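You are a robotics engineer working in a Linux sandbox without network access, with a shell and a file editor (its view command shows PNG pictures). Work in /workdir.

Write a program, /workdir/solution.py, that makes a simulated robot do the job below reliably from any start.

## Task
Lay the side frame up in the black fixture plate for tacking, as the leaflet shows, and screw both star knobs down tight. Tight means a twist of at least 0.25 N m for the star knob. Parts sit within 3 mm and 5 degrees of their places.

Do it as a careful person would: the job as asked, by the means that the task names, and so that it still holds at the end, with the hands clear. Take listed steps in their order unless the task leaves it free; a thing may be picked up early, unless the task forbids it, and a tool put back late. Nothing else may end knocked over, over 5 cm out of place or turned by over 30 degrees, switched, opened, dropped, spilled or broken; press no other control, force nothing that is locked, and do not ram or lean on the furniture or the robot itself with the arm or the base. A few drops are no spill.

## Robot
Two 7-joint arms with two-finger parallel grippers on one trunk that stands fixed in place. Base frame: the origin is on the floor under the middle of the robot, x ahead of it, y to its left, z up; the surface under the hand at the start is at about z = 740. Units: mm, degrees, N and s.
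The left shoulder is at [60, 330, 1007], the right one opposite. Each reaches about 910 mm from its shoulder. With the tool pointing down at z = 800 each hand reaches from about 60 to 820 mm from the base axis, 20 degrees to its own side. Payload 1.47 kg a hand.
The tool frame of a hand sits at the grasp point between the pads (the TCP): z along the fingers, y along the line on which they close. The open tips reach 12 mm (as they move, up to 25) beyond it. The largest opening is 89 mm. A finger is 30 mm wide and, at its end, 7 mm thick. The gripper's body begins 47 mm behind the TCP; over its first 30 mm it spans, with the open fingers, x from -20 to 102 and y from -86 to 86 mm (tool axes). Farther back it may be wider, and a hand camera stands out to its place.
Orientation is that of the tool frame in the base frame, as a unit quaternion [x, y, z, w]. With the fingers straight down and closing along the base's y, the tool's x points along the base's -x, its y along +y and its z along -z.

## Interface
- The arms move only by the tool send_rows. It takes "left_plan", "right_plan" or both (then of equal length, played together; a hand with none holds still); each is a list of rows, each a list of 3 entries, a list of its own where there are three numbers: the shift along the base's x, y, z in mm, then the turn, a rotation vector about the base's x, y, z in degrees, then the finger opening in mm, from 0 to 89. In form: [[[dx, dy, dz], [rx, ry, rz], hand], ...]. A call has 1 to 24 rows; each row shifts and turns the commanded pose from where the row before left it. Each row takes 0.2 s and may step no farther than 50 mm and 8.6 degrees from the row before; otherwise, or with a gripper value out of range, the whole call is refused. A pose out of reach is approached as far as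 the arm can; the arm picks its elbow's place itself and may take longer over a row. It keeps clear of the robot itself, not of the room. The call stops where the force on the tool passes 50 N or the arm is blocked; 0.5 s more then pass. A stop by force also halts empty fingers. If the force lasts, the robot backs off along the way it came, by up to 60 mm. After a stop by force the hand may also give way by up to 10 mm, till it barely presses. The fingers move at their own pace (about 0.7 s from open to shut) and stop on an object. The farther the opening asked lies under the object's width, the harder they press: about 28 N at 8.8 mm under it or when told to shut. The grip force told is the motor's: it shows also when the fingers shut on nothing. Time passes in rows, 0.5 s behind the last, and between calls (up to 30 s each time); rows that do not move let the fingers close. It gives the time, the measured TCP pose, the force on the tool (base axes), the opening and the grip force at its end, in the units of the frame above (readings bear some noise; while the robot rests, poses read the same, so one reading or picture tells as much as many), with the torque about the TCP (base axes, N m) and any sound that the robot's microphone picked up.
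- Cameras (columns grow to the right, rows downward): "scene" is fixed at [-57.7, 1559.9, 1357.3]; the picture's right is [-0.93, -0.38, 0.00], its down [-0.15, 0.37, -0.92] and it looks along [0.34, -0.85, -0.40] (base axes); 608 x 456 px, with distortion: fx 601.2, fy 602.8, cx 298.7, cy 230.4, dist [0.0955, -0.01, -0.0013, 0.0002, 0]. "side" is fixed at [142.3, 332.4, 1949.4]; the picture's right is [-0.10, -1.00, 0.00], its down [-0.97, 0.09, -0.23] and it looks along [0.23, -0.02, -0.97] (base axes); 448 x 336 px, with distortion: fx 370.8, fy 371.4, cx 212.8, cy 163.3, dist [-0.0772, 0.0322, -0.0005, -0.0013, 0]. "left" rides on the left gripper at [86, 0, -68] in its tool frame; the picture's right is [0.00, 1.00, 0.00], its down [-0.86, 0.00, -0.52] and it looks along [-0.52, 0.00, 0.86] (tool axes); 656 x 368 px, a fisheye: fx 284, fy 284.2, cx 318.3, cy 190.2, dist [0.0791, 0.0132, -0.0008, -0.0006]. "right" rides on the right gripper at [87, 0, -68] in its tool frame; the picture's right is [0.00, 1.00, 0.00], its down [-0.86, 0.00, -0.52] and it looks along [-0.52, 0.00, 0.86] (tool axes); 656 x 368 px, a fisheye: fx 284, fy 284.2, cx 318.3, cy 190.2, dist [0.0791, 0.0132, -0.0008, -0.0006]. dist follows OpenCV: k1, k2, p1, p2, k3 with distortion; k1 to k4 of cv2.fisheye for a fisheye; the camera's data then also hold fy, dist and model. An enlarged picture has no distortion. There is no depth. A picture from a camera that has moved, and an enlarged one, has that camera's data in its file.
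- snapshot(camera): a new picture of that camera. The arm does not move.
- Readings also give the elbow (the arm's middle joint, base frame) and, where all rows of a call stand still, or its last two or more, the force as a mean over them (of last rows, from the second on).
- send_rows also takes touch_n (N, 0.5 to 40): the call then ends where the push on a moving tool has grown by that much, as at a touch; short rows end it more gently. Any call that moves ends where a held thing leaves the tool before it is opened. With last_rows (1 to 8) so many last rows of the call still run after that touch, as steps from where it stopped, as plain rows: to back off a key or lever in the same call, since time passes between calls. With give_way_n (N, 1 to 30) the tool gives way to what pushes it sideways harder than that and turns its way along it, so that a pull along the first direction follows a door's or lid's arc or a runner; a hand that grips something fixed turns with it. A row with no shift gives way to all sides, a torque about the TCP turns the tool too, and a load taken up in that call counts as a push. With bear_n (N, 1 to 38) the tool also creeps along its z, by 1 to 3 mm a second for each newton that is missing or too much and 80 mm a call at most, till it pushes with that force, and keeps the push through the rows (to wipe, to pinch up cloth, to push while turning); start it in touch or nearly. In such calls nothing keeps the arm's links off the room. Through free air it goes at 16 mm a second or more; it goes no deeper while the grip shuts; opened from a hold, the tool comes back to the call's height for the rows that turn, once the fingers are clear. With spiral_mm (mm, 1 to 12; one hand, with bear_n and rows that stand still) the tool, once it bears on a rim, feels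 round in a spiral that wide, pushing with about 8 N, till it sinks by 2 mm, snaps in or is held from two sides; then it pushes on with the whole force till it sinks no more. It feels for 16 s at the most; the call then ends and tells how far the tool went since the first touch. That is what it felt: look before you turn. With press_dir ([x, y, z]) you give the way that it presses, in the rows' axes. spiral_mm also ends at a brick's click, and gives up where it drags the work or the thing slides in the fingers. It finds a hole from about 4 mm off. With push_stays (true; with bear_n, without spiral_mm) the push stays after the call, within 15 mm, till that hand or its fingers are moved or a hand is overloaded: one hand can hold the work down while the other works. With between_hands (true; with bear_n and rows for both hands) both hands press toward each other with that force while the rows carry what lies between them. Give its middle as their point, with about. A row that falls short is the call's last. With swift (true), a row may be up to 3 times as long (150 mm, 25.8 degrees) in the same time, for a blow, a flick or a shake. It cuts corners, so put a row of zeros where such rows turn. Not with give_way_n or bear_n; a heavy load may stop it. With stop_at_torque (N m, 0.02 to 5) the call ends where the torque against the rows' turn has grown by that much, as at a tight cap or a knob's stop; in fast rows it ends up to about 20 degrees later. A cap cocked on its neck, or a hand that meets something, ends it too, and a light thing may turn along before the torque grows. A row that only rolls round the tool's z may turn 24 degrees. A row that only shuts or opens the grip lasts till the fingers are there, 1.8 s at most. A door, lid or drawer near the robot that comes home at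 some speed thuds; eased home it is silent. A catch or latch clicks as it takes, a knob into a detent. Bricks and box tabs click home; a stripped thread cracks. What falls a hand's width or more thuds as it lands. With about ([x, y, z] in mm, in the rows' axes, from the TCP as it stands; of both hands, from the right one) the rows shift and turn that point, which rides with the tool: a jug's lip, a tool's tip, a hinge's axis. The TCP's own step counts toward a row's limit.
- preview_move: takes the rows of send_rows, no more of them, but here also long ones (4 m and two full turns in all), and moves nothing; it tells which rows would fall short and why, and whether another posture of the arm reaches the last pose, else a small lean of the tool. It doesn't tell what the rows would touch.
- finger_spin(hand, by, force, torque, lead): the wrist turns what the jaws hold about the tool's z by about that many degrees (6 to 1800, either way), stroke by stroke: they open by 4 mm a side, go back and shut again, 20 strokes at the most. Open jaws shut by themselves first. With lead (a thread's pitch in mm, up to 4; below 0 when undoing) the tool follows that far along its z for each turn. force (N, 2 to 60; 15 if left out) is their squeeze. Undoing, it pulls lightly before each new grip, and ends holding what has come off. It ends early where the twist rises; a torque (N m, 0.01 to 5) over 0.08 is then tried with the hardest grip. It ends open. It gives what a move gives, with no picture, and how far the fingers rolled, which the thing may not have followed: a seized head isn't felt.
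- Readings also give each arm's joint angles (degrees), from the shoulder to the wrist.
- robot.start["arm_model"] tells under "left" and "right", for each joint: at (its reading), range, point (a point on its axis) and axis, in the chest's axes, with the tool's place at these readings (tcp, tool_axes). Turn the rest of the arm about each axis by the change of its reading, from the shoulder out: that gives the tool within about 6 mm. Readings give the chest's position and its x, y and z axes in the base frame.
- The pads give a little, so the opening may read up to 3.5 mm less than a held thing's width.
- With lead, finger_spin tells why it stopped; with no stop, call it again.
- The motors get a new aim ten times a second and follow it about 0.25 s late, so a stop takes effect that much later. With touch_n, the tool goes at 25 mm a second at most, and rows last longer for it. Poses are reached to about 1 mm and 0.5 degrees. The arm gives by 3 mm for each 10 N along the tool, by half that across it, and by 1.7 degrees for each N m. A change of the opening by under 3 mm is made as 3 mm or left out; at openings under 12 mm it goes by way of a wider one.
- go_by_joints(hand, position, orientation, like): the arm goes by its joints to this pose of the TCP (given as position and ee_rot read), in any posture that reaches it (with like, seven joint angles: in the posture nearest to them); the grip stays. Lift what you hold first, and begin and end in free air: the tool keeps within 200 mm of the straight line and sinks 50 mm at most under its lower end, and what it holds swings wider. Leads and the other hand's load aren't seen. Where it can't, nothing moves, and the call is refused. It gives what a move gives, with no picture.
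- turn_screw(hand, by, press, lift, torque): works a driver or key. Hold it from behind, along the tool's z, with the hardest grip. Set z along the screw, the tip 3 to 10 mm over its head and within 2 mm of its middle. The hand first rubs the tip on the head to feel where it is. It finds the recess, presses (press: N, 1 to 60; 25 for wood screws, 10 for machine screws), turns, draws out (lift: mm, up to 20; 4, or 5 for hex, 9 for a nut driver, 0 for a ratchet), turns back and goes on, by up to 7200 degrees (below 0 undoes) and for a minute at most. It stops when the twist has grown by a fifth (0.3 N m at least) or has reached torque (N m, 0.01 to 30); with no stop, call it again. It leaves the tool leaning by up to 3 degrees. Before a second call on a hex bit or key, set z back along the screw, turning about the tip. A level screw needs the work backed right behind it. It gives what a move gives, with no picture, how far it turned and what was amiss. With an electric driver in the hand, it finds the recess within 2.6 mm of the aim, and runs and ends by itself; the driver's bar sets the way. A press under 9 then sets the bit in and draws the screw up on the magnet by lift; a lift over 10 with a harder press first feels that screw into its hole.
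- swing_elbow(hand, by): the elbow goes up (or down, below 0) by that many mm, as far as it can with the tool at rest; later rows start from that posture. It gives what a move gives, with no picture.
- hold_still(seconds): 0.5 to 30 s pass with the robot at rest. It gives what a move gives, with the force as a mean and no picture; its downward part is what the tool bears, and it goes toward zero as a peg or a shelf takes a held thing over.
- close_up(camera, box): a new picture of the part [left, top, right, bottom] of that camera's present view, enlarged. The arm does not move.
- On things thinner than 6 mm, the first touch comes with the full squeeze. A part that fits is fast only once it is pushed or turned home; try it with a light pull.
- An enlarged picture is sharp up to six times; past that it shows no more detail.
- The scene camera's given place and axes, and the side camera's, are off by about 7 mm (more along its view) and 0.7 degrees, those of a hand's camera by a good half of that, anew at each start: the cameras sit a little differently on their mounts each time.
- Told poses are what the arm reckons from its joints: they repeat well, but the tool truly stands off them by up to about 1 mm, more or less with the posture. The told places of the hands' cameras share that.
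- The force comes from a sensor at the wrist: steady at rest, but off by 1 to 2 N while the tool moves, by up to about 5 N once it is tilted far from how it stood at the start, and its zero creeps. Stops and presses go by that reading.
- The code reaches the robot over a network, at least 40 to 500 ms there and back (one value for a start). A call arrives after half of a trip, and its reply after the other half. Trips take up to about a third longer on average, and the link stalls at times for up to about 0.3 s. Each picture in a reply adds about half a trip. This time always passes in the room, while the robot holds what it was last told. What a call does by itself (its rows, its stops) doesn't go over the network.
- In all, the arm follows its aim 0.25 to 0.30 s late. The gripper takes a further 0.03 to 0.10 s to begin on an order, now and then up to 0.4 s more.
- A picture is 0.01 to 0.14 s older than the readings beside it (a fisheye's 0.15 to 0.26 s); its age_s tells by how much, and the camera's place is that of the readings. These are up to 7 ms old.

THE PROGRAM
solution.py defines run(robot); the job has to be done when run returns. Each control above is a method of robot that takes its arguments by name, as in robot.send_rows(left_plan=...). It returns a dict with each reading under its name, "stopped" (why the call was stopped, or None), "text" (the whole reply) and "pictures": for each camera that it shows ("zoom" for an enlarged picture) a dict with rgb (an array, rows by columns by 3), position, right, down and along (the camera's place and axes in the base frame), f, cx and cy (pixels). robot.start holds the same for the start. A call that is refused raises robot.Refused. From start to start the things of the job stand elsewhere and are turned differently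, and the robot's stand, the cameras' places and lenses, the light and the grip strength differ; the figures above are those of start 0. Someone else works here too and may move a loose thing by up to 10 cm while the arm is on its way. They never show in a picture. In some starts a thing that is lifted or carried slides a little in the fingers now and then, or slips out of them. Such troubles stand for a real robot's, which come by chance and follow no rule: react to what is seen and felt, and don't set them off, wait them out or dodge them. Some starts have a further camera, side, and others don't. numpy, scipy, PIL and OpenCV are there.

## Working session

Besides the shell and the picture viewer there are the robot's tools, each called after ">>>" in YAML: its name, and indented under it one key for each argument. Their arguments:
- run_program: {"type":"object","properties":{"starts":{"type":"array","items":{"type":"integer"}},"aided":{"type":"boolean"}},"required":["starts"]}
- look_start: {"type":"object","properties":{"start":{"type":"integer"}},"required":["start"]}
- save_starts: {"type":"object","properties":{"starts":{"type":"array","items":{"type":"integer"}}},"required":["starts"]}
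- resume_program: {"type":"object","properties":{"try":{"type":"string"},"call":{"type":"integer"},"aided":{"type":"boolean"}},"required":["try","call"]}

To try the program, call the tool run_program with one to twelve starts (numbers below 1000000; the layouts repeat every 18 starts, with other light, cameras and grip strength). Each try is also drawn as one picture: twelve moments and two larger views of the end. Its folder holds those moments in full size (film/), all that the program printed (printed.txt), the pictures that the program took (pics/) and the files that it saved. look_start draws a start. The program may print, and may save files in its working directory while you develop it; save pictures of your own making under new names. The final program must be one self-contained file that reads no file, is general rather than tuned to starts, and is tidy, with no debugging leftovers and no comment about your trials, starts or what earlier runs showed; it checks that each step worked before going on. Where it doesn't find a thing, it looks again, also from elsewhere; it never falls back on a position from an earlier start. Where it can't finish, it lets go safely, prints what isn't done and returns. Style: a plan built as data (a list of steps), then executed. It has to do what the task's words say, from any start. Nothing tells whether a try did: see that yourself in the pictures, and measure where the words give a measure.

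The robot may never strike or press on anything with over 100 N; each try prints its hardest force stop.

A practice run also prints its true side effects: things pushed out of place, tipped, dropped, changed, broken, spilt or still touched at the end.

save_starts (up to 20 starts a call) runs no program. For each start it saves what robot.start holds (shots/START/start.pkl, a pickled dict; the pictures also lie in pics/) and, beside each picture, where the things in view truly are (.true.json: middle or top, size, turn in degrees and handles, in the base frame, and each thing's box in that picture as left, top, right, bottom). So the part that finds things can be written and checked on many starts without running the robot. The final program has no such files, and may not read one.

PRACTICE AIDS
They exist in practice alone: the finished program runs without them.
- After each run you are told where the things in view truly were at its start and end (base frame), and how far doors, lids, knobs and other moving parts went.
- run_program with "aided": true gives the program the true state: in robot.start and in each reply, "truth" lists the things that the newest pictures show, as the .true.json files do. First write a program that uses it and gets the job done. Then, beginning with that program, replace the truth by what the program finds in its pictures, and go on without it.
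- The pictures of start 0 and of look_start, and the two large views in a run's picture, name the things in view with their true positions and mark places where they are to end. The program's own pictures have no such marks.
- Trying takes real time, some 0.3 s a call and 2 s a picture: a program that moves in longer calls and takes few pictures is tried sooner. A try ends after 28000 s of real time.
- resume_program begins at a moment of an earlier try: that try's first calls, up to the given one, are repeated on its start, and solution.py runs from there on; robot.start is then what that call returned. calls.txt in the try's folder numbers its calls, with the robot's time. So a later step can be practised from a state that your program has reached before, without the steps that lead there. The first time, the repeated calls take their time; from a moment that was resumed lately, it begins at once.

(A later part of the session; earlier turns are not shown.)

>>> run_program:
  starts: [123,124,125,126,127,128]
  aided: true

```text
start 123: the program ran to its end; ended at 1241 s after 580 calls; force stops 0; side effects: none; picture: runs/031_start123/film.png
truly, at the start (base frame, mm): locating pin middle [737.0, 22.0, 782.0], turned 85.0 degrees; corner gusset middle [437.0, 550.0, 751.0], turned -81.0 degrees; locating pin middle [746.0, 143.0, 782.0], turned 16.0 degrees; corner gusset middle [574.0, 493.0, 751.0], turned -87.0 degrees; locating pin middle [465.0, -237.0, 782.0], turned 46.0 degrees; corner gusset middle [716.0, 472.0, 751.0], turned 12.0 degrees; locating pin middle [798.0, -54.0, 782.0], turned 174.0 degrees; corner gusset middle [442.0, 253.0, 751.0], turned 120.0 degrees; short cross tube middle [596.0, -272.0, 760.0], turned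 29.0 degrees; short cross tube middle [438.0, -93.0, 760.0], turned 3.0 degrees; short cross tube middle [476.0, -160.0, 760.0], turned 5.0 degrees; drilled rail middle [661.0, 617.0, 760.0], turned 3.0 degrees; clamp bar middle [574.0, -46.0, 747.0], turned -94.0 degrees; thrust collar middle [461.0, 136.0, 746.0], turned -139.0 degrees; drilled rail middle [582.0, 738.0, 760.0], turned 167.0 degrees; clamp bar middle [633.0, -61.0, 747.0], turned -89.0 degrees
truly, at the end (base frame, mm): locating pin middle [525.0, 390.0, 789.0], turned 113.0 degrees; corner gusset middle [666.0, 370.0, 824.0], turned 0.0 degrees; locating pin middle [685.0, 111.0, 789.0], turned 15.0 degrees; corner gusset middle [666.0, 130.0, 824.0], turned -90.0 degrees; locating pin middle [685.0, 391.0, 789.0], turned 105.0 degrees; corner gusset middle [545.0, 369.0, 824.0], turned 90.0 degrees; locating pin middle [525.0, 111.0, 789.0], turned 161.0 degrees; corner gusset middle [546.0, 130.0, 824.0], turned -180.0 degrees; short cross tube middle [605.0, 110.0, 793.0], turned 0.0 degrees; short cross tube middle [606.0, 390.0, 793.0], turned 0.0 degrees; short cross tube middle [606.0, 250.0, 793.0], turned 0.0 degrees; drilled rail middle [525.0, 250.0, 793.0], turned -90.0 degrees; clamp bar middle [606.0, 311.0, 820.0], turned 0.0 degrees; thrust collar middle [605.0, 188.0, 833.0], turned -122.0 degrees; drilled rail middle [686.0, 251.0, 793.0], turned 90.0 degrees; clamp bar middle [606.0, 188.0, 820.0], turned 0.0 degrees
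rail (80, 0): the rail is no longer where it was

start 124: the program ran to its end; ended at 1265 s after 625 calls; force stops 0; side effects: none; picture: runs/031_start124/film.png
truly, at the start (base frame, mm): locating pin middle [254.0, 36.0, 782.0], turned 160.0 degrees; corner gusset middle [293.0, 385.0, 751.0], turned -175.0 degrees; locating pin middle [580.0, -207.0, 782.0], turned 85.0 degrees; corner gusset middle [419.0, 407.0, 751.0], turned 162.0 degrees; locating pin middle [605.0, -159.0, 782.0], turned 149.0 degrees; corner gusset middle [606.0, 417.0, 751.0], turned -164.0 degrees; locating pin middle [380.0, -52.0, 782.0], turned -46.0 degrees; corner gusset middle [290.0, 165.0, 751.0], turned 100.0 degrees; short cross tube middle [271.0, -104.0, 760.0], turned 6.0 degrees; short cross tube middle [278.0, -353.0, 760.0], turned 163.0 degrees; short cross tube middle [523.0, -373.0, 760.0], turned 167.0 degrees; drilled rail middle [405.0, 510.0, 760.0], turned 0.0 degrees; clamp bar middle [418.0, -180.0, 747.0], turned -90.0 degrees; thrust collar middle [280.0, -22.0, 746.0], turned 58.0 degrees; drilled rail middle [403.0, 659.0, 760.0], turned 170.0 degrees; clamp bar middle [475.0, -157.0, 747.0], turned -90.0 degrees
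truly, at the end (base frame, mm): locating pin middle [535.0, 10.0, 789.0], turned -165.0 degrees; corner gusset middle [395.0, 30.0, 824.0], turned -180.0 degrees; locating pin middle [374.0, 290.0, 789.0], turned 144.0 degrees; corner gusset middle [515.0, 271.0, 824.0], turned 0.0 degrees; locating pin middle [375.0, 10.0, 789.0], turned 148.0 degrees; corner gusset middle [516.0, 30.0, 824.0], turned -90.0 degrees; locating pin middle [535.0, 290.0, 789.0], turned -1.0 degrees; corner gusset middle [394.0, 270.0, 824.0], turned 91.0 degrees; short cross tube middle [454.0, 290.0, 793.0], turned 0.0 degrees; short cross tube middle [454.0, 150.0, 793.0], turned 180.0 degrees; short cross tube middle [455.0, 11.0, 793.0], turned -180.0 degrees; drilled rail middle [536.0, 150.0, 793.0], turned -90.0 degrees; clamp bar middle [455.0, 212.0, 820.0], turned 0.0 degrees; thrust collar middle [455.0, 212.0, 833.0], turned 103.0 degrees; drilled rail middle [374.0, 149.0, 793.0], turned 90.0 degrees; clamp bar middle [455.0, 88.0, 820.0], turned 0.0 degrees
gusset (80, 140): the gusset slipped out of the fingers

start 125: the program ran to its end; ended at 2130 s after 910 calls; force stops 0; side effects: none; picture: runs/031_start125/film.png
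truly, at the start (base frame, mm): locating pin middle [305.0, -48.0, 782.0], turned 11.0 degrees; corner gusset middle [273.0, 361.0, 751.0], turned -100.0 degrees; locating pin middle [602.0, 35.0, 782.0], turned -22.0 degrees; corner gusset middle [416.0, 367.0, 751.0], turned -80.0 degrees; locating pin middle [551.0, -372.0, 782.0], turned 59.0 degrees; corner gusset middle [533.0, 361.0, 751.0], turned -161.0 degrees; locating pin middle [576.0, -321.0, 782.0], turned 75.0 degrees; corner gusset middle [300.0, 87.0, 751.0], turned 91.0 degrees; short cross tube middle [413.0, -396.0, 760.0], turned -35.0 degrees; short cross tube middle [601.0, -120.0, 760.0], turned 87.0 degrees; short cross tube middle [286.0, -383.0, 760.0], turned -127.0 degrees; drilled rail middle [373.0, 450.0, 760.0], turned 0.0 degrees; clamp bar middle [303.0, -227.0, 747.0], turned 156.0 degrees; thrust collar middle [282.0, 181.0, 746.0], turned 88.0 degrees; drilled rail middle [449.0, 551.0, 760.0], turned 13.0 degrees; clamp bar middle [452.0, -189.0, 747.0], turned -96.0 degrees
truly, at the end (base frame, mm): locating pin middle [535.0, -40.0, 789.0], turned 28.0 degrees; corner gusset middle [395.0, -19.0, 824.0], turned -180.0 degrees; locating pin middle [535.0, 240.0, 789.0], turned -6.0 degrees; corner gusset middle [516.0, 220.0, 824.0], turned 0.0 degrees; locating pin middle [375.0, -40.0, 789.0], turned -55.0 degrees; corner gusset middle [515.0, -21.0, 824.0], turned -90.0 degrees; locating pin middle [375.0, 240.0, 789.0], turned 98.0 degrees; corner gusset middle [395.0, 220.0, 824.0], turned 90.0 degrees; short cross tube middle [454.0, 240.0, 793.0], turned 0.0 degrees; short cross tube middle [456.0, -40.0, 793.0], turned 0.0 degrees; short cross tube middle [456.0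, 100.0, 793.0], turned 0.0 degrees; drilled rail middle [375.0, 100.0, 793.0], turned -90.0 degrees; clamp bar middle [455.0, 162.0, 820.0], turned -180.0 degrees; thrust collar middle [455.0, 38.0, 833.0], turned 83.0 degrees; drilled rail middle [536.0, 100.0, 793.0], turned -90.0 degrees; clamp bar middle [456.0, 38.0, 820.0], turned 0.0 degrees
pin (-80, 140): the pin slipped out of the fingers
pin (-80, -140): the pin did not go home
pin (-80, -140): the pin is not in its place
pin (-80, -140): the pin is no longer where it was
rail (80, 0): the rail was not gripped at its middle
rail (80, 0): the rail slipped out of the fingers
rail (80, 0): the gusset slipped out of the fingers
cross tube (0, -140): the cross tube slipped out of the fingers

start 126: the program ran to its end; ended at 1277 s after 586 calls; force stops 0; side effects: none; picture: runs/031_start126/film.png
truly, at the start (base frame, mm): locating pin middle [652.0, -133.0, 782.0], turned 151.0 degrees; corner gusset middle [282.0, 575.0, 751.0], turned 131.0 degrees; locating pin middle [377.0, -133.0, 782.0], turned -85.0 degrees; corner gusset middle [406.0, 538.0, 751.0], turned -94.0 degrees; locating pin middle [643.0, 16.0, 782.0], turned 176.0 degrees; corner gusset middle [566.0, 553.0, 751.0], turned -90.0 degrees; locating pin middle [361.0, -89.0, 782.0], turned 118.0 degrees; corner gusset middle [299.0, 275.0, 751.0], turned 116.0 degrees; short cross tube middle [279.0, 55.0, 760.0], turned -24.0 degrees; short cross tube middle [317.0, -34.0, 760.0], turned 5.0 degrees; short cross tube middle [255.0, -172.0, 760.0], turned -69.0 degrees; drilled rail middle [389.0, 816.0, 760.0], turned 172.0 degrees; clamp bar middle [419.0, -4.0, 747.0], turned -95.0 degrees; thrust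 collar middle [457.0, 650.0, 746.0], turned 3.0 degrees; drilled rail middle [413.0, 728.0, 760.0], turned -1.0 degrees; clamp bar middle [473.0, -54.0, 747.0], turned -93.0 degrees
truly, at the end (base frame, mm): locating pin middle [375.0, 160.0, 789.0], turned 166.0 degrees; corner gusset middle [395.0, 420.0, 824.0], turned 90.0 degrees; locating pin middle [535.0, 160.0, 789.0], turned -53.0 degrees; corner gusset middle [515.0, 420.0, 824.0], turned 0.0 degrees; locating pin middle [535.0, 440.0, 789.0], turned -139.0 degrees; corner gusset middle [516.0, 180.0, 824.0], turned -90.0 degrees; locating pin middle [375.0, 440.0, 789.0], turned -165.0 degrees; corner gusset middle [395.0, 180.0, 824.0], turned 180.0 degrees; short cross tube middle [456.0, 440.0, 793.0], turned 0.0 degrees; short cross tube middle [455.0, 160.0, 793.0], turned 0.0 degrees; short cross tube middle [454.0, 300.0, 793.0], turned 0.0 degrees; drilled rail middle [374.0, 300.0, 793.0], turned 90.0 degrees; clamp bar middle [456.0, 238.0, 820.0], turned 0.0 degrees; thrust collar middle [455.0, 362.0, 833.0], turned -29.0 degrees; drilled rail middle [535.0, 300.0, 793.0], turned -90.0 degrees; clamp bar middle [456.0, 362.0, 820.0], turned 0.0 degrees
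cross tube (0, 140): the fingers met something on their way to the cross tube
cross tube (0, 0): the cross tube is no longer where it was

start 127: the program ran to its end; ended at 1318 s after 644 calls; force stops 0; side effects: none; picture: runs/031_start127/film.png
truly, at the start (base frame, mm): locating pin middle [613.0, -160.0, 782.0], turned -148.0 degrees; corner gusset middle [286.0, 496.0, 751.0], turned -87.0 degrees; locating pin middle [578.0, 17.0, 782.0], turned -173.0 degrees; corner gusset middle [400.0, 518.0, 751.0], turned -90.0 degrees; locating pin middle [650.0, -12.0, 782.0], turned -23.0 degrees; corner gusset middle [536.0, 499.0, 751.0], turned 110.0 degrees; locating pin middle [300.0, -110.0, 782.0], turned 85.0 degrees; corner gusset middle [296.0, 267.0, 751.0], turned 168.0 degrees; short cross tube middle [295.0, -4.0, 760.0], turned -169.0 degrees; short cross tube middle [387.0, -306.0, 760.0], turned -157.0 degrees; short cross tube middle [407.0, -221.0, 760.0], turned -179.0 degrees; drilled rail middle [393.0, 619.0, 760.0], turned -1.0 degrees; clamp bar middle [407.0, -81.0, 747.0], turned -94.0 degrees; thrust collar middle [205.0, 340.0, 746.0], turned -19.0 degrees; drilled rail middle [396.0, 724.0, 760.0], turned -16.0 degrees; clamp bar middle [471.0, -62.0, 747.0], turned -80.0 degrees
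truly, at the end (base frame, mm): locating pin middle [375.0, 110.0, 789.0], turned -149.0 degrees; corner gusset middle [515.0, 370.0, 824.0], turned 0.0 degrees; locating pin middle [375.0, 390.0, 789.0], turned -129.0 degrees; corner gusset middle [515.0, 131.0, 824.0], turned -90.0 degrees; locating pin middle [535.0, 390.0, 789.0], turned 9.0 degrees; corner gusset middle [395.0, 371.0, 824.0], turned 90.0 degrees; locating pin middle [535.0, 111.0, 789.0], turned 114.0 degrees; corner gusset middle [396.0, 131.0, 824.0], turned 180.0 degrees; short cross tube middle [455.0, 391.0, 793.0], turned 180.0 degrees; short cross tube middle [455.0, 111.0, 793.0], turned -180.0 degrees; short cross tube middle [455.0, 250.0, 793.0], turned -180.0 degrees; drilled rail middle [535.0, 250.0, 793.0], turned -90.0 degrees; clamp bar middle [455.0, 188.0, 820.0], turned 0.0 degrees; thrust collar middle [455.0, 189.0, 833.0], turned -63.0 degrees; drilled rail middle [375.0, 250.0, 793.0], turned -90.0 degrees; clamp bar middle [455.0, 313.0, 820.0], turned 0.0 degrees
cross tube (0, 0): the cross tube slipped out of the fingers

start 128: the program ran to its end; ended at 1201 s after 601 calls; force stops 0; side effects: none; picture: runs/031_start128/film.png
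truly, at the start (base frame, mm): locating pin middle [360.0, 42.0, 782.0], turned 161.0 degrees; corner gusset middle [262.0, 514.0, 751.0], turned -99.0 degrees; locating pin middle [567.0, 41.0, 782.0], turned -155.0 degrees; corner gusset middle [390.0, 492.0, 751.0], turned -71.0 degrees; locating pin middle [413.0, -221.0, 782.0], turned -1.0 degrees; corner gusset middle [576.0, 514.0, 751.0], turned -110.0 degrees; locating pin middle [635.0, -171.0, 782.0], turned -29.0 degrees; corner gusset middle [233.0, 237.0, 751.0], turned -35.0 degrees; short cross tube middle [214.0, 35.0, 760.0], turned 85.0 degrees; short cross tube middle [289.0, -43.0, 760.0], turned 92.0 degrees; short cross tube middle [318.0, -295.0, 760.0], turned 7.0 degrees; drilled rail middle [475.0, 608.0, 760.0], turned 0.0 degrees; clamp bar middle [423.0, -92.0, 747.0], turned -83.0 degrees; thrust collar middle [320.0, 330.0, 746.0], turned -2.0 degrees; drilled rail middle [456.0, 693.0, 760.0], turned -5.0 degrees; clamp bar middle [482.0, -53.0, 747.0], turned -91.0 degrees
truly, at the end (base frame, mm): locating pin middle [535.0, 110.0, 789.0], turned 176.0 degrees; corner gusset middle [515.0, 130.0, 824.0], turned -90.0 degrees; locating pin middle [535.0, 390.0, 789.0], turned -126.0 degrees; corner gusset middle [395.0, 370.0, 824.0], turned 90.0 degrees; locating pin middle [375.0, 390.0, 789.0], turned 75.0 degrees; corner gusset middle [516.0, 370.0, 824.0], turned 0.0 degrees; locating pin middle [375.0, 110.0, 789.0], turned -30.0 degrees; corner gusset middle [396.0, 130.0, 824.0], turned 180.0 degrees; short cross tube middle [456.0, 250.0, 793.0], turned 180.0 degrees; short cross tube middle [456.0, 390.0, 793.0], turned -180.0 degrees; short cross tube middle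 [455.0, 110.0, 793.0], turned 0.0 degrees; drilled rail middle [536.0, 250.0, 793.0], turned -90.0 degrees; clamp bar middle [456.0, 311.0, 820.0], turned 0.0 degrees; thrust collar middle [455.0, 188.0, 833.0], turned -33.0 degrees; drilled rail middle [376.0, 250.0, 793.0], turned -90.0 degrees; clamp bar middle [456.0, 188.0, 820.0], turned 0.0 degrees
```

```bash
cd /workdir; grep TIGHT runs/031*/trace.txt; ./sm.sh runs/031*; cat sm.sh; sed -n 40,200p src/z_debug.py
```

```text
runs/031_start123/trace.txt:[1085|504] TIGHT True 0.55
runs/031_start123/trace.txt:[1217|568] TIGHT True 0.43
runs/031_start124/trace.txt:[1099|540] TIGHT True 0.48
runs/031_start124/trace.txt:[1231|607] TIGHT True 0.59
runs/031_start125/trace.txt:[1947|828] TIGHT True 0.6
runs/031_start125/trace.txt:[2098|895] TIGHT True 0.82
runs/031_start126/trace.txt:[1122|511] TIGHT True 0.41
runs/031_start126/trace.txt:[1251|571] TIGHT True 0.63
runs/031_start127/trace.txt:[1123|543] TIGHT False 0.38
runs/031_start127/trace.txt:[1132|550] TIGHT False 0.2
runs/031_start127/trace.txt:[1137|554] TIGHT True 0.71
runs/031_start127/trace.txt:[1290|631] TIGHT True 0.61
runs/031_start128/trace.txt:[1019|511] TIGHT True 0.47
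runs/031_start128/trace.txt:[1180|589] TIGHT True 0.57
031_start123: SCREW 40 -1.4 SCREW 41 -0.1  [201|87] CAUGHT False  [201|87] pin [-0.18  0.96 18.8  -0.34 -0.09  0.0;[795|369] clamp bar [-0.2   0.24 34.5   0.23  0.;
031_start124: SCREW 38 2.1 SCREW 47 -0.7   [481|235] cross tube [-0.66  0.57 35.71  0.04  0;
031_start125: SCREW 42 0.3 SCREW 44 -0.5  [445|179] CAUGHT False [456|185] CAUGHT False [471|194] CAUGHT False [482|200] CAUGHT False [496|209] CAUGHT False [507|215] CAUGHT False [518|221] CAUGHT False [531|228] CAUGHT False [542|234] CAUGHT False  [445|179] pin [-0.49 -0.04 53.8   0.02 -0.26 -0.;[456|185] pin [ 1.49  0.66 54.6   0.02 -0.26 -0.;[471|194] pin [-2.51  0.13 54.   -0.27  0.24  0.;[482|200] pin [-0.12  1.01 54.31 -0.19  0.45 -0.;[496|209] pin [-3.01 -1.58 53.6   0.23 -0.34 -0.;[507|215] pin [ 1.1  -2.58 53.    0.03  0.36 -0.;[518|221] pin [-0.95  2.16 53.4   0.03  0.36  0.;[531|228] pin [ 4.7   0.1  52.3  -0.11  0.04 -0.;[542|234] pin [-5.41 -0.69 52.4  -0.12  0.3  -0.;
031_start126: SCREW 38 0.9 SCREW 39 0.0   
031_start127: SCREW 50 -0.6 SCREW 41 -1.1  [324|154] CAUGHT False  [324|154] pin [-0.28  0.08 17.41  0.04  0.2  -0.;
031_start128: SCREW 48 -0.2 SCREW 41 -0.4   
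#!/bin/bash
# summary of runs: screw results, caught tests, troubles
cd /workdir
for r in "$@"; do t=$r/trace.txt; echo "$(basename $r): $(grep -B1 SCREW $t | grep -o 'M \[[^]]*\]\|SCREW.*' | sed 's/M \[.*, \([-0-9.]*\)\]/Mz \1/; s/\(\.[0-9]\)[0-9]\{3,\}/\1/' | tr '\n' ' ') $(grep -h 'CAUGHT\|CRASH\|Traceback' $t | tr '\n' ' ') $(grep -h 'LOWER.*False' $t | grep -v knob | sed 's/LOWER //; s/ False off//' | cut -c1-48 | tr '\n' ';')"; done
        x = before(*a, **k) if before else None
        r = f(*a, **k)
        if after: after(x, r, *a, **k)
        return r
    setattr(cls, name, staticmethod(g) if isinstance(cls.__dict__[name], staticmethod) else g)
def _six(m): return np.r_[m[:3, 3], turn_of(m)]
_fits = open("fits.pkl", "wb")
_fit = fit
def fit(views, edges, pose, spread, about=None):
    r = _fit(views, edges, pose, spread)
    who = _tb.extract_stack(limit=3)[-2].name
    if who == "confirm": who = _tb.extract_stack(limit=4)[-3].name
    if who in ("refit", "measure_slide", "sight"):
        a = pose if about is None else about
        name = [k for k, v in globals().items() if isinstance(v, Shape) and v.edges is edges][0]
        dbg("FIT", who, name, "view", views[0].number, "d", _six(inverse(a) @ r @ inverse(pose) @ a), "sup", np.array(support(views, edges, r)))
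        _pk.dump((who, name, views[0].number, pose, r, spread, about), _fits); _fits.flush()
    return r
_wrap(Job, "carry_out", lambda j, s: dbg("STEP", s))
_ti = Trouble.__init__
def _t(e, m, *a): Exception.__init__(e, m); dbg("TROUBLE", m)
Trouble.__init__ = _t
def _m(j, r): dbg("MOVE", r.thing.shape.name, r.hand.side, "direct" if r.step else "ASIDE", round(r.cost, 1), "pick", _p(r.thing.pose @ r.reach), r.opening, "put", _p(r.seat @ r.grip), r.release)
_wrap(Job, "pick", _m)
_wrap(Job, "drag", lambda j, r: dbg("DRAG", r.thing.shape.name, r.hand.side, _p(r.thing.pose), "to", _p(r.seat), "tool", _p(r.thing.pose @ r.reach)))
_wrap(Hand, "lower", None, lambda x, r, h, seat: dbg("LOWER", h.part.shape.name, r, "off", _six(inverse(seat) @ h.pose @ h.held)))
_wrap(Hand, "screw_down", lambda *a: _state["calls"], lambda x, r, h, f, t: dbg("SCREW", _state["calls"] - x, h.pose[2, 3] - f))
def _state_dump(j):
    dbg("SURVEY", [_p(p) for p in j.plates.values()], [h.mount for h in j.hands], {s.name: n for s, n in j.missing().items()})
    _pk.dump(dict(fixed=[(t.shape.name, t.pose) for t in j.bench.fixed], loose=[(t.shape.name, t.pose) for t in j.bench.loose], outline=j.bench.outline,
                  plates=list(j.plates.values()), mounts=[h.mount for h in j.hands], start={k: v for k, v in j.left.robot.start.items() if k != "pictures"}), open("bench.pkl", "wb"))
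_wrap(Scout, "survey", None, lambda x, r, j: _state_dump(j))
_scores = []
_examine = examine
def examine(*a):
    r = _examine(*a); _scores.append(round(float(r[0]), 2)); return r
_wrap(Bench, "find", lambda *a: _scores.clear(), lambda x, r, b, v, s, *a: dbg("FIND", s.name, [tuple(np.round(_p(t.pose)[[0, 1, 3]]).tolist()) for t in r], sorted(_scores)[::-1][:6]))
_wrap(Bench, "strike_off", lambda b, v: list(b.loose), lambda x, r, b, v: [dbg("STRUCK", t.shape.name, _p(t.pose)) for t in x if t not in b.loose])
def _truth(r):
    tr = r.get("truth")
    if isinstance(tr, dict): tr = tr.get("things", tr)
    return tr
_look = Hand.look
class _Spy:
    def __init__(s, r): s.__dict__["r"] = r
    def __getattr__(s, n):
        f = getattr(s.r, n)
        if n != "close_up": return f
        def g(**k):
            r = f(**k); _state["truth"] = _truth(r); return r
        return g
_fallen = open("fallen.pkl", "wb")
_any = fit_any_pose
def _ff(b, views, shape, spot): _state["things"] = [(t.shape.name, t.pose) for t in b.fixed + b.loose]; _state["outline"] = b.outline
_wrap(Bench, "find_fallen", _ff)
def fit_any_pose(views, masks, shape, relief, centre):
    pose, s = _any(views, masks, shape, relief, centre)
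    mid = apply(pose, shape.middle); tr = _state.get("truth") or []
    t = min(tr, key=lambda t: np.linalg.norm(np.array(t["centre"]) - mid), default={})
    dbg("ANY", shape.name, [v.number for v in views], "spot", centre, "sure", round(s, 2), "mid", mid, "z", pose[:3, 2], "truth", t.get("name"), t.get("centre"), t.get("tilt"))
    _pk.dump((shape.name, [v.number for v in views], centre, _state["things"], _state["outline"], pose, s, tr), _fallen); _fallen.flush()
    return pose, s
DROP = 0
DROP2 = 0
_lower = Hand.lower
def _lw(h, seat):
    key = ("seat", _state.get("step"))
    if key not in _dropped:
        _dropped.add(key)
        if _rng.random() < DROP2:
            name = h.part.shape.name; h.send([raised(h.pose, _rng.uniform(0, 12)) @ frame(*_rng.normal(size=2) * 0.7)]); h.release(h.part.width + 8)
            dbg("INJECTED at seat", name, _p(h.pose))
            raise Lost(f"the {name} was dropped over its seat for a test", h.pose)
    return _lower(h, seat)
Hand.lower = _lw
TUBE_OFF = 0
KNOB_OFF = 0
PIN_OFF = 0
def _off(j, h, seat):
    key = ("off", _state.get("step"))
    if h.part is KNOBS and KNOB_OFF and key not in _dropped:
        _dropped.add(key); h.held = h.held @ frame(yaw=_rng.uniform(0, 360)) @ frame(KNOB_OFF); h.held[:3, :3] = DOWN[:3, :3]; dbg("OFFSET knob", h.held[:3, 3])
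    if h.part is PINS and PIN_OFF and key not in _dropped:
        _dropped.add(key); d = np.array([_rng.choice([-1, 1]) * _rng.uniform(1.5, 4), _rng.normal() * 0.8, 0]) * (_rng.random() < 0.7); s = _rng.uniform(13, 22) * (_rng.random() < 0.5)
        h.held = h.held @ frame(d[0], d[1], s); dbg("OFFSET pin", d, s)
    if h.part is TUBES and TUBE_OFF:
        d = TUBE_OFF * _rng.choice([-1, 1]); h.held = h.held @ frame(-d); dbg("OFFSET", d * seat[0, 0])
_wrap(Job, "put", _off)
_wrap(Hand, "is_fast", lambda h: h.pose[2, 3], lambda x, r, h: dbg("FAST", r, round(h.pose[2, 3] - x, 1)))
_wrap(Hand, "bearing_side", None, lambda x, r, h: dbg("BEARS", r))
_wrap(Bench, "strange_spot", None, lambda x, r, b, v, s, c, but: dbg("SPOT", s.name, [w.number for w in v], r))
_rng = np.random.default_rng()
_dropped = set()
_drive2 = Hand.drive
def _dd(h, poses):
    key = _state.get("step")
    if h.part and len(poses) > 6 and key not in _dropped and _tb.extract_stack(limit=2)[0].name == "travel":
        _dropped.add(key)
        if _rng.random() < DROP:
            legs = zip([h.pose] + poses, poses); poses = [p for a, b in legs for p in h.line(a, b)]
            n = int(_rng.integers(1, len(poses))); name = h.part.shape.name
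            if n > 8: _drive2(h, poses[:n - 8]); poses = poses[n - 8:]; n = 8
            seq = poses[:n + 2]; w = h.part.width
            rows = [[(b[:3, 3] - a[:3, 3]).tolist(), turn_of(b @ inverse(a)).tolist(), float(h.opening if k < n - 2 else w + 8)] for k, (a, b) in enumerate(zip([h.pose] + seq, seq))]
            h.part = None; h.opening = w + 8
            h.note(h.robot.send_rows(**{h.side + "_plan": rows}))
            dbg("INJECTED", name, _p(h.pose))
            raise Lost(f"the {name} was dropped for a test", h.pose)
    _drive2(h, poses)
Hand.drive = _dd
_wrap(Job, "carry_out", lambda j, s: _state.update(step=s))
_run = run
def run(robot):
    try: _run(_Spy(robot))
    except Exception:
        dbg(_tb.format_exc()); print("CRASH", _tb.format_exc()[-400:])
_wrap(Hand, "weigh", None, lambda x, r, h, tare: dbg("WEIGH", round((h.moment - tare) @ h.pose[:3, 1], 2)))
_wrap(Hand, "is_tight", None, lambda x, r, h, tare: dbg("TIGHT", r, round(h.moment[2] - tare[2], 2)))
_wrap(Hand, "is_caught", None, lambda x, r, h: dbg("CAUGHT", r))
```

View /workdir/runs/031_start125/film.png

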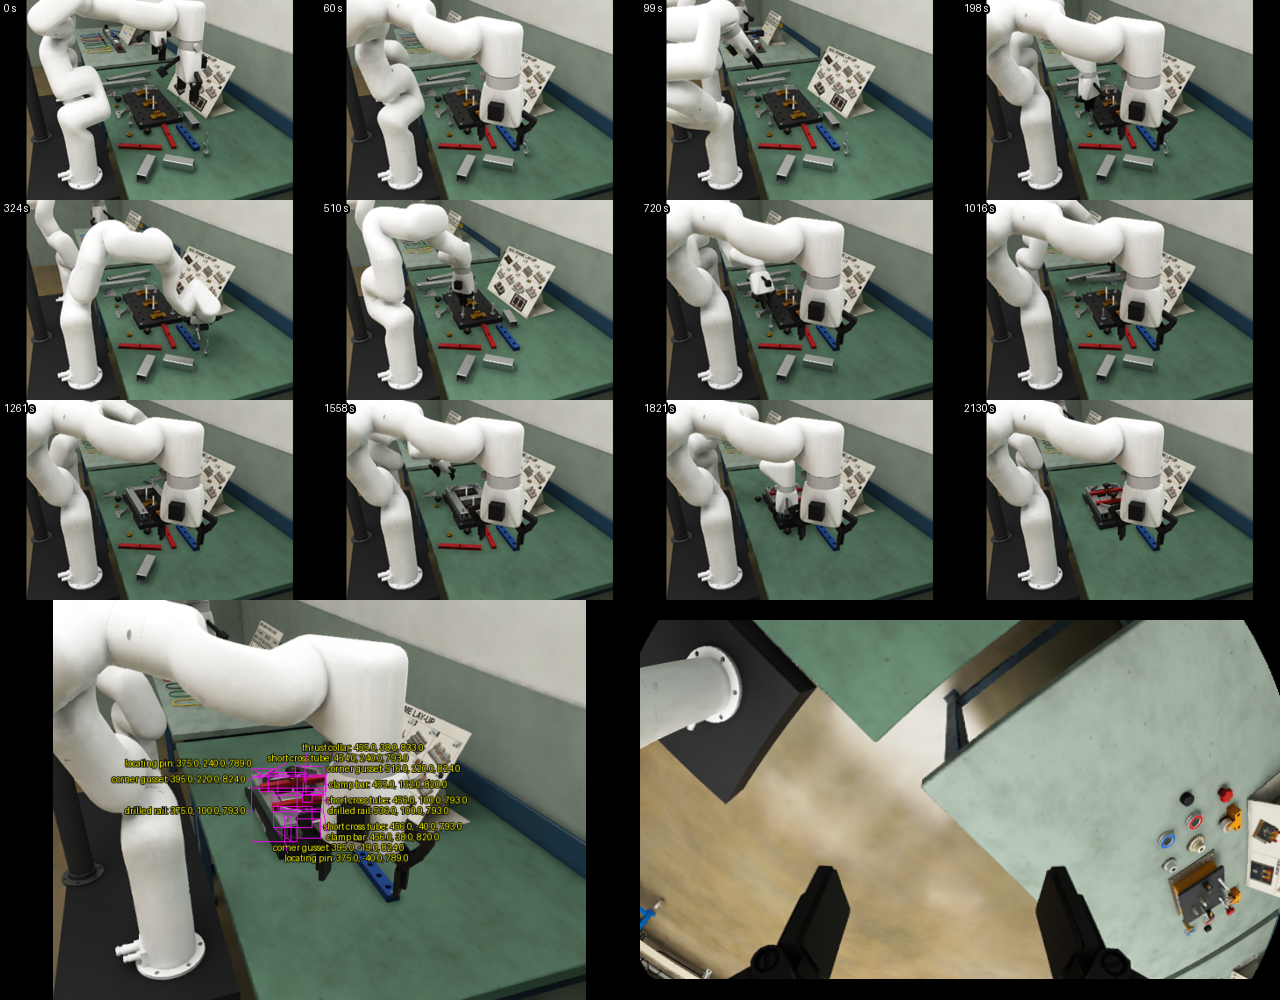

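```bash
cd /workdir && cat tr.sh seg.sh; ./tr.sh runs/031_start125 140 480 170 | head -150
```

```text
#!/bin/bash
# tr.sh RUN [from [to]]: events of a run by call number
grep -v '    \. \|VIEW\|\[\] \[\]$\|FIT sight\|LOWER.*True' runs/$1/trace.txt | awk -F'[|\\]]' -v a=${2:-0} -v b=${3:-99999} '$2>=a && $2<=b' | sed 's/  */ /g; s/\[ /[/g; s/ (the readings.*//' | cut -c1-${4:-190}
#!/bin/bash
# seg.sh run from to : trace lines between call numbers
awk -F'[][|]' -v a=$2 -v b=$3 '$3>=a && $3<=b' runs/$1/trace.txt | grep -v "SPY" | sed 's/  */ /g; s/stopped in row//; s/(left hand)://; s/the force on the tool changed.*/TOUCH/; s/the torque grew.*/TORQUE/' | cut -c1-${4:-150}grep: runs/runs/031_start125/trace.txt: No such file or directory
```

```bash
cd /workdir && ./seg.sh runs/031_start127 530 556 200
```

```text
awk: fatal: cannot open file `runs/runs/031_start127/trace.txt' for reading: No such file or directory
```

```bash
cd /workdir && cat src/i_job.py
```

```text
# ---------------------------------------------------------------- the job

# Where the cameras look, in the plate's frame: x, y, yaw from the arm's bearing, tilt.
CALIBRATION = {
    "left": [(60, 130, 310, 0), (-60, 130, 220, 10), (0, 0, 180, 31), (-60, -130, 140, 10), (60, -130, 50, 0)],
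    "right": [(50, -140, 310, 0), (-60, 0, 200, 25), (-60, -140, 140, 10), (0, -60, 50, 0)]}
# Points of the bench to look at, in the plate's frame; the right hand takes their mirror images.
SURVEY = [(-170, 150), (-120, 480), (140, 430)]
SECOND_SURVEY = [(120, 100), (-200, 0), (-200, 320), (0, 300), (-150, 620), (100, 620), (280, 330)]
# The sides from which a missing part is looked for: yaw from the arm's bearing, tilt.
FROM_AFAR = [(290, 20), (180, 31), (70, 20)]
FROM_NEAR = [(60, 0), (180, 31), (180, 0), (300, 0)]
# Where parts are set down: least and most distance from the shoulder, least distance from the bench's edges.
# The first zone is for tipped parts, which call for a tilted hand.
ZONES = [(340, 540, 80), (290, 640, 50), (270, 715, 20)]
# Where a pin is tried round its hole, one spot after the other; if it were rubbed about, it would swing in the fingers.
PROBES = [(0, 0), (2.4, 0), (-2.4, 0), (1.2, 2), (-1.2, -2), (1.2, -2), (-1.2, 2), (4.8, 0), (-4.8, 0)]
PATIENCE = 5000  # seconds, after which no further search is begun


class Scout:
    """Finds things with the hand cameras, and keeps the list of them."""

    def __init__(self, robot):
        self.left, self.right = self.hands = [Hand(robot, "left"), Hand(robot, "right")]
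        self.working = self.right
        self.bench = Bench(self.hands)
        self.plates = {}  # the plate's pose as each hand reckons it

    def use(self, hand):
        """Only one hand at a time is over the middle of the bench."""
        if self.working is not hand:
            self.working.park(self.bench.relief())
            self.working = hand
        return hand

    def look_down(self, hand, point, away, twist=180, tilt=31):
        yaw = hand.chain.polar(np.array(point))[0] + twist
        return self.use(hand).look_at(point, away, self.bench.relief(), yaw, tilt)

    def find_plate(self):
        """Looks for the plate till a view shows all three seats, so that one pose plainly stands out."""
        for x, y in ((500, 230), (550, 50), (500, 430), (400, 150)):
            views = [self.look_down(self.left, [x, y, BENCH], 460, 270)]
            peaks = candidates(views, PLATE, Chart([x - 300, y - 350], [x + 300, y + 350], 3))
            if peaks and peaks[0][0] > 1.2 * max([0.4] + [score for score, _ in peaks[1:]]):
                return fit(views, PLATE.edges, peaks[0][1], [14, 14, 0, 0, 0, 3]), views
        raise Trouble("the fixture plate was not found")

    def find_leaflet(self, views, guess):
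        """Its foot tells the line on which it stands, and the green beside it tells where on that line."""
        def green(pose):
            points = apply(pose @ SHEET, list(product(range(10, 80, 10), range(-210, 211, 5), [0])))
            return sum(look_up(view, view.clear * view.mask("green"), points).sum() for view in views)

        chart = Chart(guess[:2, 3] - [55, 550], guess[:2, 3] + [230, 550], 3)
        feet = [fit(views, LEAFLET.edges, pose, [10, 25, 0, 0, 0, 3])
                for _, pose in candidates(views, LEAFLET, chart)[:4]]
        foot = max(feet, key=lambda pose: support(views, LEAFLET.edges, pose)[0], default=guess)
        return min((foot @ frame(y=y) for y in range(-200, 201, 4)), key=green)

    def survey(self):
        """Finds the plate, calibrates both hand cameras on it and lists all that stands on the bench."""
        for hand in self.hands:
            hand.straighten(self.bench.relief())
        pose, first = self.find_plate()
        plate, leaflet, seen = Thing(PLATE, pose), Thing(LEAFLET, frame(170) @ pose), []
        self.bench.fixed += [plate, leaflet]
        for hand, views in ((self.left, first), (self.right, [])):
            views += [self.look_down(hand, apply(plate.pose, [x, y, 25]), 250, twist, tilt)
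                      for x, y, twist, tilt in CALIBRATION[hand.side]]
            self.plates[hand], hand.mount = calibrate(views, plate.pose)
            if support(views, PLATE.edges, self.plates[hand])[0] < 0.5:
                raise Trouble(f"the {hand.side} camera's pictures of the plate do not agree")
            plate.pose = self.plates[self.left]
            seen += views + [self.look_down(hand, apply(plate.pose, [x, y * hand.chain.sense, 0]), 450)
                             for x, y in SURVEY]
        self.bench.map_outline(seen, plate.pose)
        leaflet.pose = self.find_leaflet(seen, leaflet.pose)
        self.bench.fixed += self.bench.find(seen, RACK, 1)
        self.take_stock(seen)
        self.search(fallen=False)

    def loose(self, part):
        return [thing for thing in self.bench.loose if thing.shape is part.shape]

    def missing(self):
        """How many parts of each kind are not accounted for."""
        shapes = [thing.shape for thing in self.bench.fixed + self.bench.loose]
        counts = {part.shape: count - shapes.count(part.shape) for part, count in STOCK.items()}
        return {shape: count for shape, count in counts.items() if count}

    def strays(self):
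        return [thing for thing in self.bench.loose if thing.tipped]

    def take_stock(self, views):
        """Lists the missing parts that these views show standing on the bench."""
        for shape, count in self.missing().items():
            self.bench.loose += self.bench.find(views, shape, count)

    def nearest_hand(self, point):
        return min(self.hands, key=lambda hand: abs(hand.chain.polar(point)[1] - 450) - 150 * (hand is self.working))

    def look_round(self, hand, point, away, sides):
        """Views of the point from several sides; the list of the things that stand there is brought up to date."""
        views = []
        for twist, tilt in sides:
            with suppress(Trouble):
                views.append(self.look_down(hand, point, away, twist, tilt))
        if len(views) < 2:
            raise Trouble(f"the {hand.side} hand cannot look round there")
        self.bench.strike_off(views)
        self.take_stock(views)
        return views

    def identify(self, shape, spot):
        """Looks closely at something strange, and lists it if it is a thing of this shape."""
        views = self.look_round(self.nearest_hand(spot), spot, 230 + shape.radius, FROM_NEAR)
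        thing = shape in self.missing() and self.bench.find_fallen(views, shape, spot)
        if thing:
            self.bench.loose.append(thing)

    def search(self, fallen=True):
        """Looks for the missing parts where they were last, and then all over the bench.

        It breaks off at a part that has fallen, since that may lie on the others.
        """
        bench, visited, strays = self.bench, [], self.strays()
        stops = [(self.nearest_hand(lead), np.r_[lead[:2], BENCH]) for lead in bench.leads[::-1]]
        stops += [(hand, apply(self.plates[self.left], [x, y * hand.chain.sense, 0]))
                  for hand in sorted(self.hands, key=lambda hand: hand is not self.working)
                  for x, y in SECOND_SURVEY + SURVEY]
        for hand, point in stops:
            if not self.missing() or self.strays() != strays or self.working.time > PATIENCE:
                break
            with suppress(Trouble):
                views = self.look_round(hand, point, 370, FROM_AFAR)
                for shape in 2 * list(self.missing()) if fallen else ():
                    if shape in self.missing() and self.strays() == strays:
                        spot = bench.strange_spot(views, shape, point, [at for seen, at in visited if seen is shape])
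                        if spot is not None:
                            visited.append((shape, spot))
                            self.identify(shape, spot)
        if not self.missing() or self.strays() == strays:
            bench.leads.clear()

    def refit(self, view, thing, shift, weight=1.0):
        """Corrects the thing's pose by this view; it has this weight where it agrees with the last one."""
        pose = confirm(view, thing, shift)
        if pose is None:
            self.bench.forget(thing)
            raise Lost(f"the {thing.shape.name} is no longer where it was", thing.pose)
        thing.pose = between(thing.pose, pose, weight) if apart(thing.pose, pose) < 3.5 else pose

    def inspect(self, move):
        """Looks at a thing and its neighbours from above before reaching for it."""
        thing, shape = move.thing, move.thing.shape
        view = self.use(move.hand).look_at(apply(thing.pose, [0, 0, shape.level]), 200 + 0.55 * shape.radius,
                                           self.bench.relief(), heading(thing.pose @ move.reach))
        self.refit(view, thing, 5)
        if self.bench.strike_off([view]):
            raise Trouble(f"something near the {shape.name} has been moved")

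    def sight(self, hand, shape, seat):
        """The pose of the part that lies on or about this seat, or None."""
        for (turn, tilt), spread in zip(((0, 20), (90, 5), (-90, 5)), (4, 8, 12)):
            view = hand.look_at(apply(seat, [0, 0, shape.level]), 190 + 0.55 * shape.radius, self.bench.relief(),
                                heading(hand.pose) + turn, tilt)
            pose = fit([view], shape.edges, seat, leeway(shape, spread))
            if support([view], shape.edges, pose)[0] > 0.42:
                return pose
        return None


class Planner(Scout):
    """Chooses what to take next, with which hand and how."""

    def move_to(self, thing, seats_for, step=None):
        relief = self.bench.relief(without=[thing])
        moves = [best_move(hand, thing, seats_for(hand), relief, step) for hand in self.hands]
        return cheapest(move and replace(move, cost=move.cost + 8 * (move.hand is self.right)) for move in moves)

    def direct_move(self, step, thing):
        if thing.tipped or thing.shape is not step.part.shape:
            return None
        return self.move_to(thing, lambda hand: alike(thing.shape, self.plates[hand] @ step.place), step)

    def built(self, steps):
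        return [Thing(step.part.shape, self.plates[self.left] @ step.place) for step in steps]

    def free_seats(self, hand, thing):
        """Free places on the bench where this hand can take the thing with ease, the nearest first."""
        part, relief = HANDLING[thing.shape], self.bench.relief(adding=self.built(PLAN))
        points, grip = cloud(part.shape.solids) + [0, 0, 16], part.grips[0][1]
        spots = [frame(x, y, BENCH) for x, y in product(range(200, 860, 25), range(-500, 950, 25))]
        spots = sorted((spot for spot in spots if relief.lift(apply(spot, [[0, 0, 16]])) < 0),
                       key=lambda spot: apart(spot, thing.pose))
        for near, far, margin in ZONES[not thing.tipped:]:
            seats = (spot @ frame(yaw=yaw) for spot in spots if near < hand.chain.polar(spot[:3, 3])[1] < far
                     for yaw in range(0, 360, 15 if part is RAILS else 30))
            seats = list(islice((
                seat for seat in seats if relief.lift(apply(seat, points)) < 0
                and all(within(self.bench.outline, corner) > margin for corner in apply(seat, part.shape.corners))
                and finger_room(part, seat @ grip, relief)[0] == 0 and can_work_at(hand, seat @ grip, relief)), 200))
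            if len(seats) > 10:
                break
        return seats

    def aside_move(self, thing):
        """Sets a thing down where the left hand takes it with ease; a tipped one is first turned upright."""
        seats = lru_cache(lambda hand: self.free_seats(hand, thing))
        move = self.move_to(thing, lambda hand: seats(hand if thing.tipped else self.left))
        return cost_of(move) > DRAG and self.drag_move(thing) or move and replace(move, cost=move.cost + DETOUR)

    def drag_move(self, thing):
        """Slides a thing that the fingers cannot get round to where they can; a standing pin would topple."""
        if thing.shape is PIN and lean(thing.pose) < 30:
            return None
        moves = (move for hand in self.hands for move in drags(hand, thing, self.bench.relief(without=[thing])))
        move = cheapest(replace(move, cost=move.cost + self.ease(replace(thing, pose=move.seat), [thing]))
                        for move in islice(moves, 30))
        return move if cost_of(move) < np.inf else None

    def ease(self, thing, without=(), adding=()):
        """The cost of taking the thing, if the bench were so changed."""
        relief = self.bench.relief([thing, *without], adding)
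        return min(cost_of(next(picks(hand, thing, relief), None)) for hand in self.hands)

    def hemmed_in_later(self, step):
        """A part that is easy to take now, but will not be once the frame stands beside it."""
        plate = apply(self.plates[self.left], PLATE.solids[0][:4])[:, :2]
        for thing in self.bench.loose:
            earlier = list(takewhile(lambda other: other.part.shape is not thing.shape, PLAN))
            near = max(within(plate, corner) for corner in apply(thing.pose, thing.shape.corners)) > -45
            if near and step in earlier and not thing.tipped:
                gone = [other for other in self.bench.loose if other.shape in {done.part.shape for done in earlier}]
                later = self.ease(thing, gone, self.built(earlier))
                if later > AWKWARD and self.ease(thing) < min(later - DETOUR, 2 * AWKWARD):
                    return thing
        return None

    def clearing_moves(self, thing):
        """Moves that set aside a neighbour of the thing, each with the cost of taking the thing afterwards."""
        for other in self.bench.loose:
            if 0 < apart(other.pose, thing.pose) < other.shape.radius + thing.shape.radius + 40:
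                after = self.ease(thing, [other])
                move = after < self.ease(thing) - DETOUR and self.aside_move(other)
                if move:
                    yield replace(move, cost=move.cost + after)

    def choose(self, step, things):
        """The move that takes one of the things to the step's place, or else prepares that."""
        move = cheapest(self.direct_move(step, thing) for thing in things)
        if cost_of(move) > AWKWARD:
            movable = [thing for thing in things if not thing.set_aside or not move and self.ease(thing) > AWKWARD]
            move = cheapest([move] + [self.aside_move(thing) for thing in movable])
        if cost_of(move) > AWKWARD + DETOUR:
            move = cheapest([move] + [other for thing in things for other in self.clearing_moves(thing)])
        return move

    def next_move(self, step):
        """Strays come first, then what the frame would hem in, then the step's own part."""
        move = self.choose(step, self.strays())
        hemmed_in = not move and self.hemmed_in_later(step)
        return move or hemmed_in and self.aside_move(hemmed_in) or self.choose(step, self.loose(step.part))


class Job(Planner):
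    """Carries the steps out."""

    def __init__(self, robot):
        super().__init__(robot)
        self.placed = {}   # for each step the thing in its place, and the hand that put it there
        self.home = set()  # the steps whose part was felt to be down, or tight

    def pick(self, move):
        hand, thing, relief = self.use(move.hand), move.thing, self.bench.relief()
        hand.snags.append(thing.pose @ move.reach)
        near = backed_off(thing.pose @ move.reach)
        rise = max(30, relief.lift(apply(near, hand_cloud(Hand.WIDE, move.opening))))
        hand.travel(raised(near, rise), relief)
        if not thing.tipped:
            self.refit(hand.look(), thing, 4, 0.5)
        goal = thing.pose @ move.reach
        hand.move(raised(backed_off(goal), rise))
        hand.set_fingers(move.opening)
        hand.feel([backed_off(goal), goal], 8)
        if hand.pose[2, 3] > goal[2, 3] + 3:
            if thing.tipped:
                self.bench.forget(thing)
            raise Lost(f"the fingers met something on their way to the {thing.shape.name}", goal)
        hand.settle(goal)
        self.bench.forget(thing)
        tare = hand.moment
        hand.grasp(move.part, goal, move.grip)
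        if move.part is RAILS and move.step:
            hand.weigh(tare)

    def drag(self, move):
        """Slides the thing under the fingertips; where it has ended is then looked up anew."""
        hand, start, relief = self.use(move.hand), move.thing.pose @ move.reach, self.bench.relief()
        hand.travel(raised(start, max(30, relief.lift(apply(start, hand_cloud(Hand.WIDE, move.opening))))), relief)
        hand.set_fingers(move.opening)
        hand.feel([raised(start, -15)], 3)
        self.bench.lose(move.thing)
        goal = move.seat @ inverse(move.thing.pose) @ hand.pose
        hand.send(hand.line(hand.pose, goal, 6), bear_n=6, press_dir=[0, 0, -1])
        hand.rise(self.bench.relief(adding=[move.thing, replace(move.thing, pose=move.seat)]))

    def put(self, hand, seat):
        """Brings the held part over its seat and feels it home."""
        part, height = hand.part, hand.part.entry
        hand.travel(hand.holding_at(raised(seat, height + part.slack + 22)), self.bench.relief())
        for shift in PROBES if part is PINS else 4 * PROBES[:1]:
            over = hand.holding_at(raised(seat @ frame(*shift), height + 10))
            hand.feel([over], 6)
            hand.settle(over)
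            if hand.lower(seat) or part is KNOBS:
                return
            height = hand.height_over(seat)
            if part is TUBES:  # one end has caught on a rail
                seat = seat @ frame(-1.5 * np.sign(hand.bearing_side() @ seat[:3, 0]))
            elif part is not PINS:
                hand.feel_round()
                if hand.lower(seat):
                    return
            hand.move(raised(hand.pose, 12), 10)
        hand.wary += min(part.shape.radius, 60)  # it may have swung in the fingers
        raise Trouble(f"the {part.shape.name} did not go home")

    def lay(self, hand, seat, release):
        """Sets the held part down on the bench."""
        shape = hand.part.shape
        hand.travel(hand.holding_at(raised(seat, hand.part.slack + 35)), self.bench.relief())
        hand.feel([hand.holding_at(raised(seat, -10))], 5, 3)
        if lean(seat) < 1:
            self.bench.loose.append(Thing(shape, seat, set_aside=True))
        else:
            self.bench.leads.append(seat[:3, 3])
        hand.release(release)
        hand.done()
        if abs(hand.pose[2, 1]) > 0.3:  # a finger is under the part
            hand.move(hand.pose @ frame(z=-30), 6)
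        hand.rise(self.bench.relief(adding=[Thing(shape, seat)]))

    def seat_of(self, step, hand):
        """Where the step's part is to end, as this hand reckons it."""
        return self.plates[hand] @ raised(step.place, -step.travel)

    def book(self, step, hand):
        """Lists the step's part as being in its place."""
        self.bench.fixed.append(Thing(step.part.shape, self.seat_of(step, hand)))
        self.placed[step] = self.bench.fixed[-1], hand

    def let_go(self, move):
        """Leaves the held part in its place; a knob is first screwed down."""
        hand, step = move.hand, move.step
        self.book(step, hand)
        if step.travel:
            hand.screw_down((self.seat_of(step, hand) @ move.grip)[2, 3], step.travel)
        self.home.add(step)
        hand.release(move.release)
        hand.done()
        hand.rise(self.bench.relief())

    def deliver(self, move):
        """Takes the thing and brings it to its seat."""
        hand = move.hand
        self.pick(move)
        hand.rise(self.bench.relief())
        if not move.step:
            self.lay(hand, move.seat, move.release)
            return
        try:
            self.put(hand, move.seat)
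        except Trouble:
            if apart(hand.pose, move.seat @ move.grip) < 12:  # this part or a lost one may have dropped into the place
                self.book(move.step, hand)
            raise
        self.let_go(move)

    def fetch(self, step):
        """Makes one move towards having the step's part in its place."""
        if self.bench.leads or not self.loose(step.part):
            self.search()
        move = self.next_move(step)
        if move and not move.thing.tipped:
            self.inspect(move)
            move = self.choose(step, [move.thing]) if move.step else self.aside_move(move.thing)
        if not move:
            for thing in self.strays():
                self.bench.lose(thing)
            raise Trouble(f"no {step.part.shape.name} can be taken")
        if move.part:
            self.deliver(move)
        else:
            self.drag(move)

    def check(self, step):
        """Tells whether the part sits in its place; if it lies askew or was not felt home, it is set right."""
        thing, hand = self.placed[step]
        if step.travel and step in self.home:  # the twist has told already
            return True
        shape, seat, move = thing.shape, self.seat_of(step, hand), None
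        seen = self.sight(self.use(hand), shape, seat)
        if seen is not None:
            turned = abs(heading(inverse(seat) @ seen)) if shape.period > 60 else 0
            if step in self.home and apart(seen, seat) < 2.6 and turned < 3.5:
                return True
            thing.pose = raised(seen, step.travel / 2)
            moves = picks(hand, thing, self.bench.relief(without=[thing]), centred=bool(step.travel))
            move = len(hand.snags) < 5 and next(moves, None)
        self.home.discard(step)
        if not move:
            self.bench.forget(self.placed.pop(step)[0])
            raise Lost(f"the {shape.name} is not in its place", seat)
        self.pick(move)
        if not step.travel:
            seats = alike(shape, seat if shape.period else seen)
            seat = min(seats, key=lambda pose: distance(pose, hand.pose @ hand.held))
            hand.feel([hand.holding_at(seat)], 10, 1)
            hand.lower(seat)
        self.let_go(replace(move, step=step, release=move.opening))
        return False

    def set_down(self, hand):
        """Lays what the hand holds on a free place of the bench."""
        part, grip, relief = hand.part, inverse(hand.held), self.bench.relief()
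        _, _, rest = min(part.grips, key=lambda known: distance(known[1], grip))
        hand.rise(relief)
        for place in self.free_seats(hand, Thing(part.shape, hand.pose @ hand.held)):
            crowding, release = finger_room(part, raised(place @ rest @ grip, 6), relief)
            if crowding < DETOUR and can_work_at(hand, place @ rest @ grip, relief):
                self.lay(hand, place @ rest, release)
                return
        raise Trouble(f"there is no place to set the {part.shape.name} down")

    def free_hand(self):
        hand = self.working
        if hand.part:
            self.set_down(hand)
        elif hand.opening < hand.gap - 3:
            hand.release(min(hand.gap + 11, Hand.WIDE))
        hand.rise(self.bench.relief())

    def carry_out(self, step):
        for _ in range(14):
            try:
                self.free_hand()
                if step not in self.placed:
                    self.fetch(step)
                if step in self.placed and self.check(step):
                    return
            except Trouble as trouble:
                print(f"{step}: {trouble}")
                if isinstance(trouble, Lost):
                    self.bench.leads.append(trouble.where)
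        raise Trouble(f"too many tries at the {step}")

    def stand_clear(self):
        with suppress(Trouble):
            self.free_hand()
        with suppress(Trouble):
            self.working.park(self.bench.relief())


def run(robot):
    job, steps = Job(robot), PLAN + LOOK_OVER
    try:
        job.survey()
        while steps:
            job.carry_out(steps[0])
            steps = steps[1:]
    except Trouble as trouble:
        print(f"Stopped: {trouble}. Not done:", ", ".join(map(str, dict.fromkeys(steps))))
    job.stand_clear()
```

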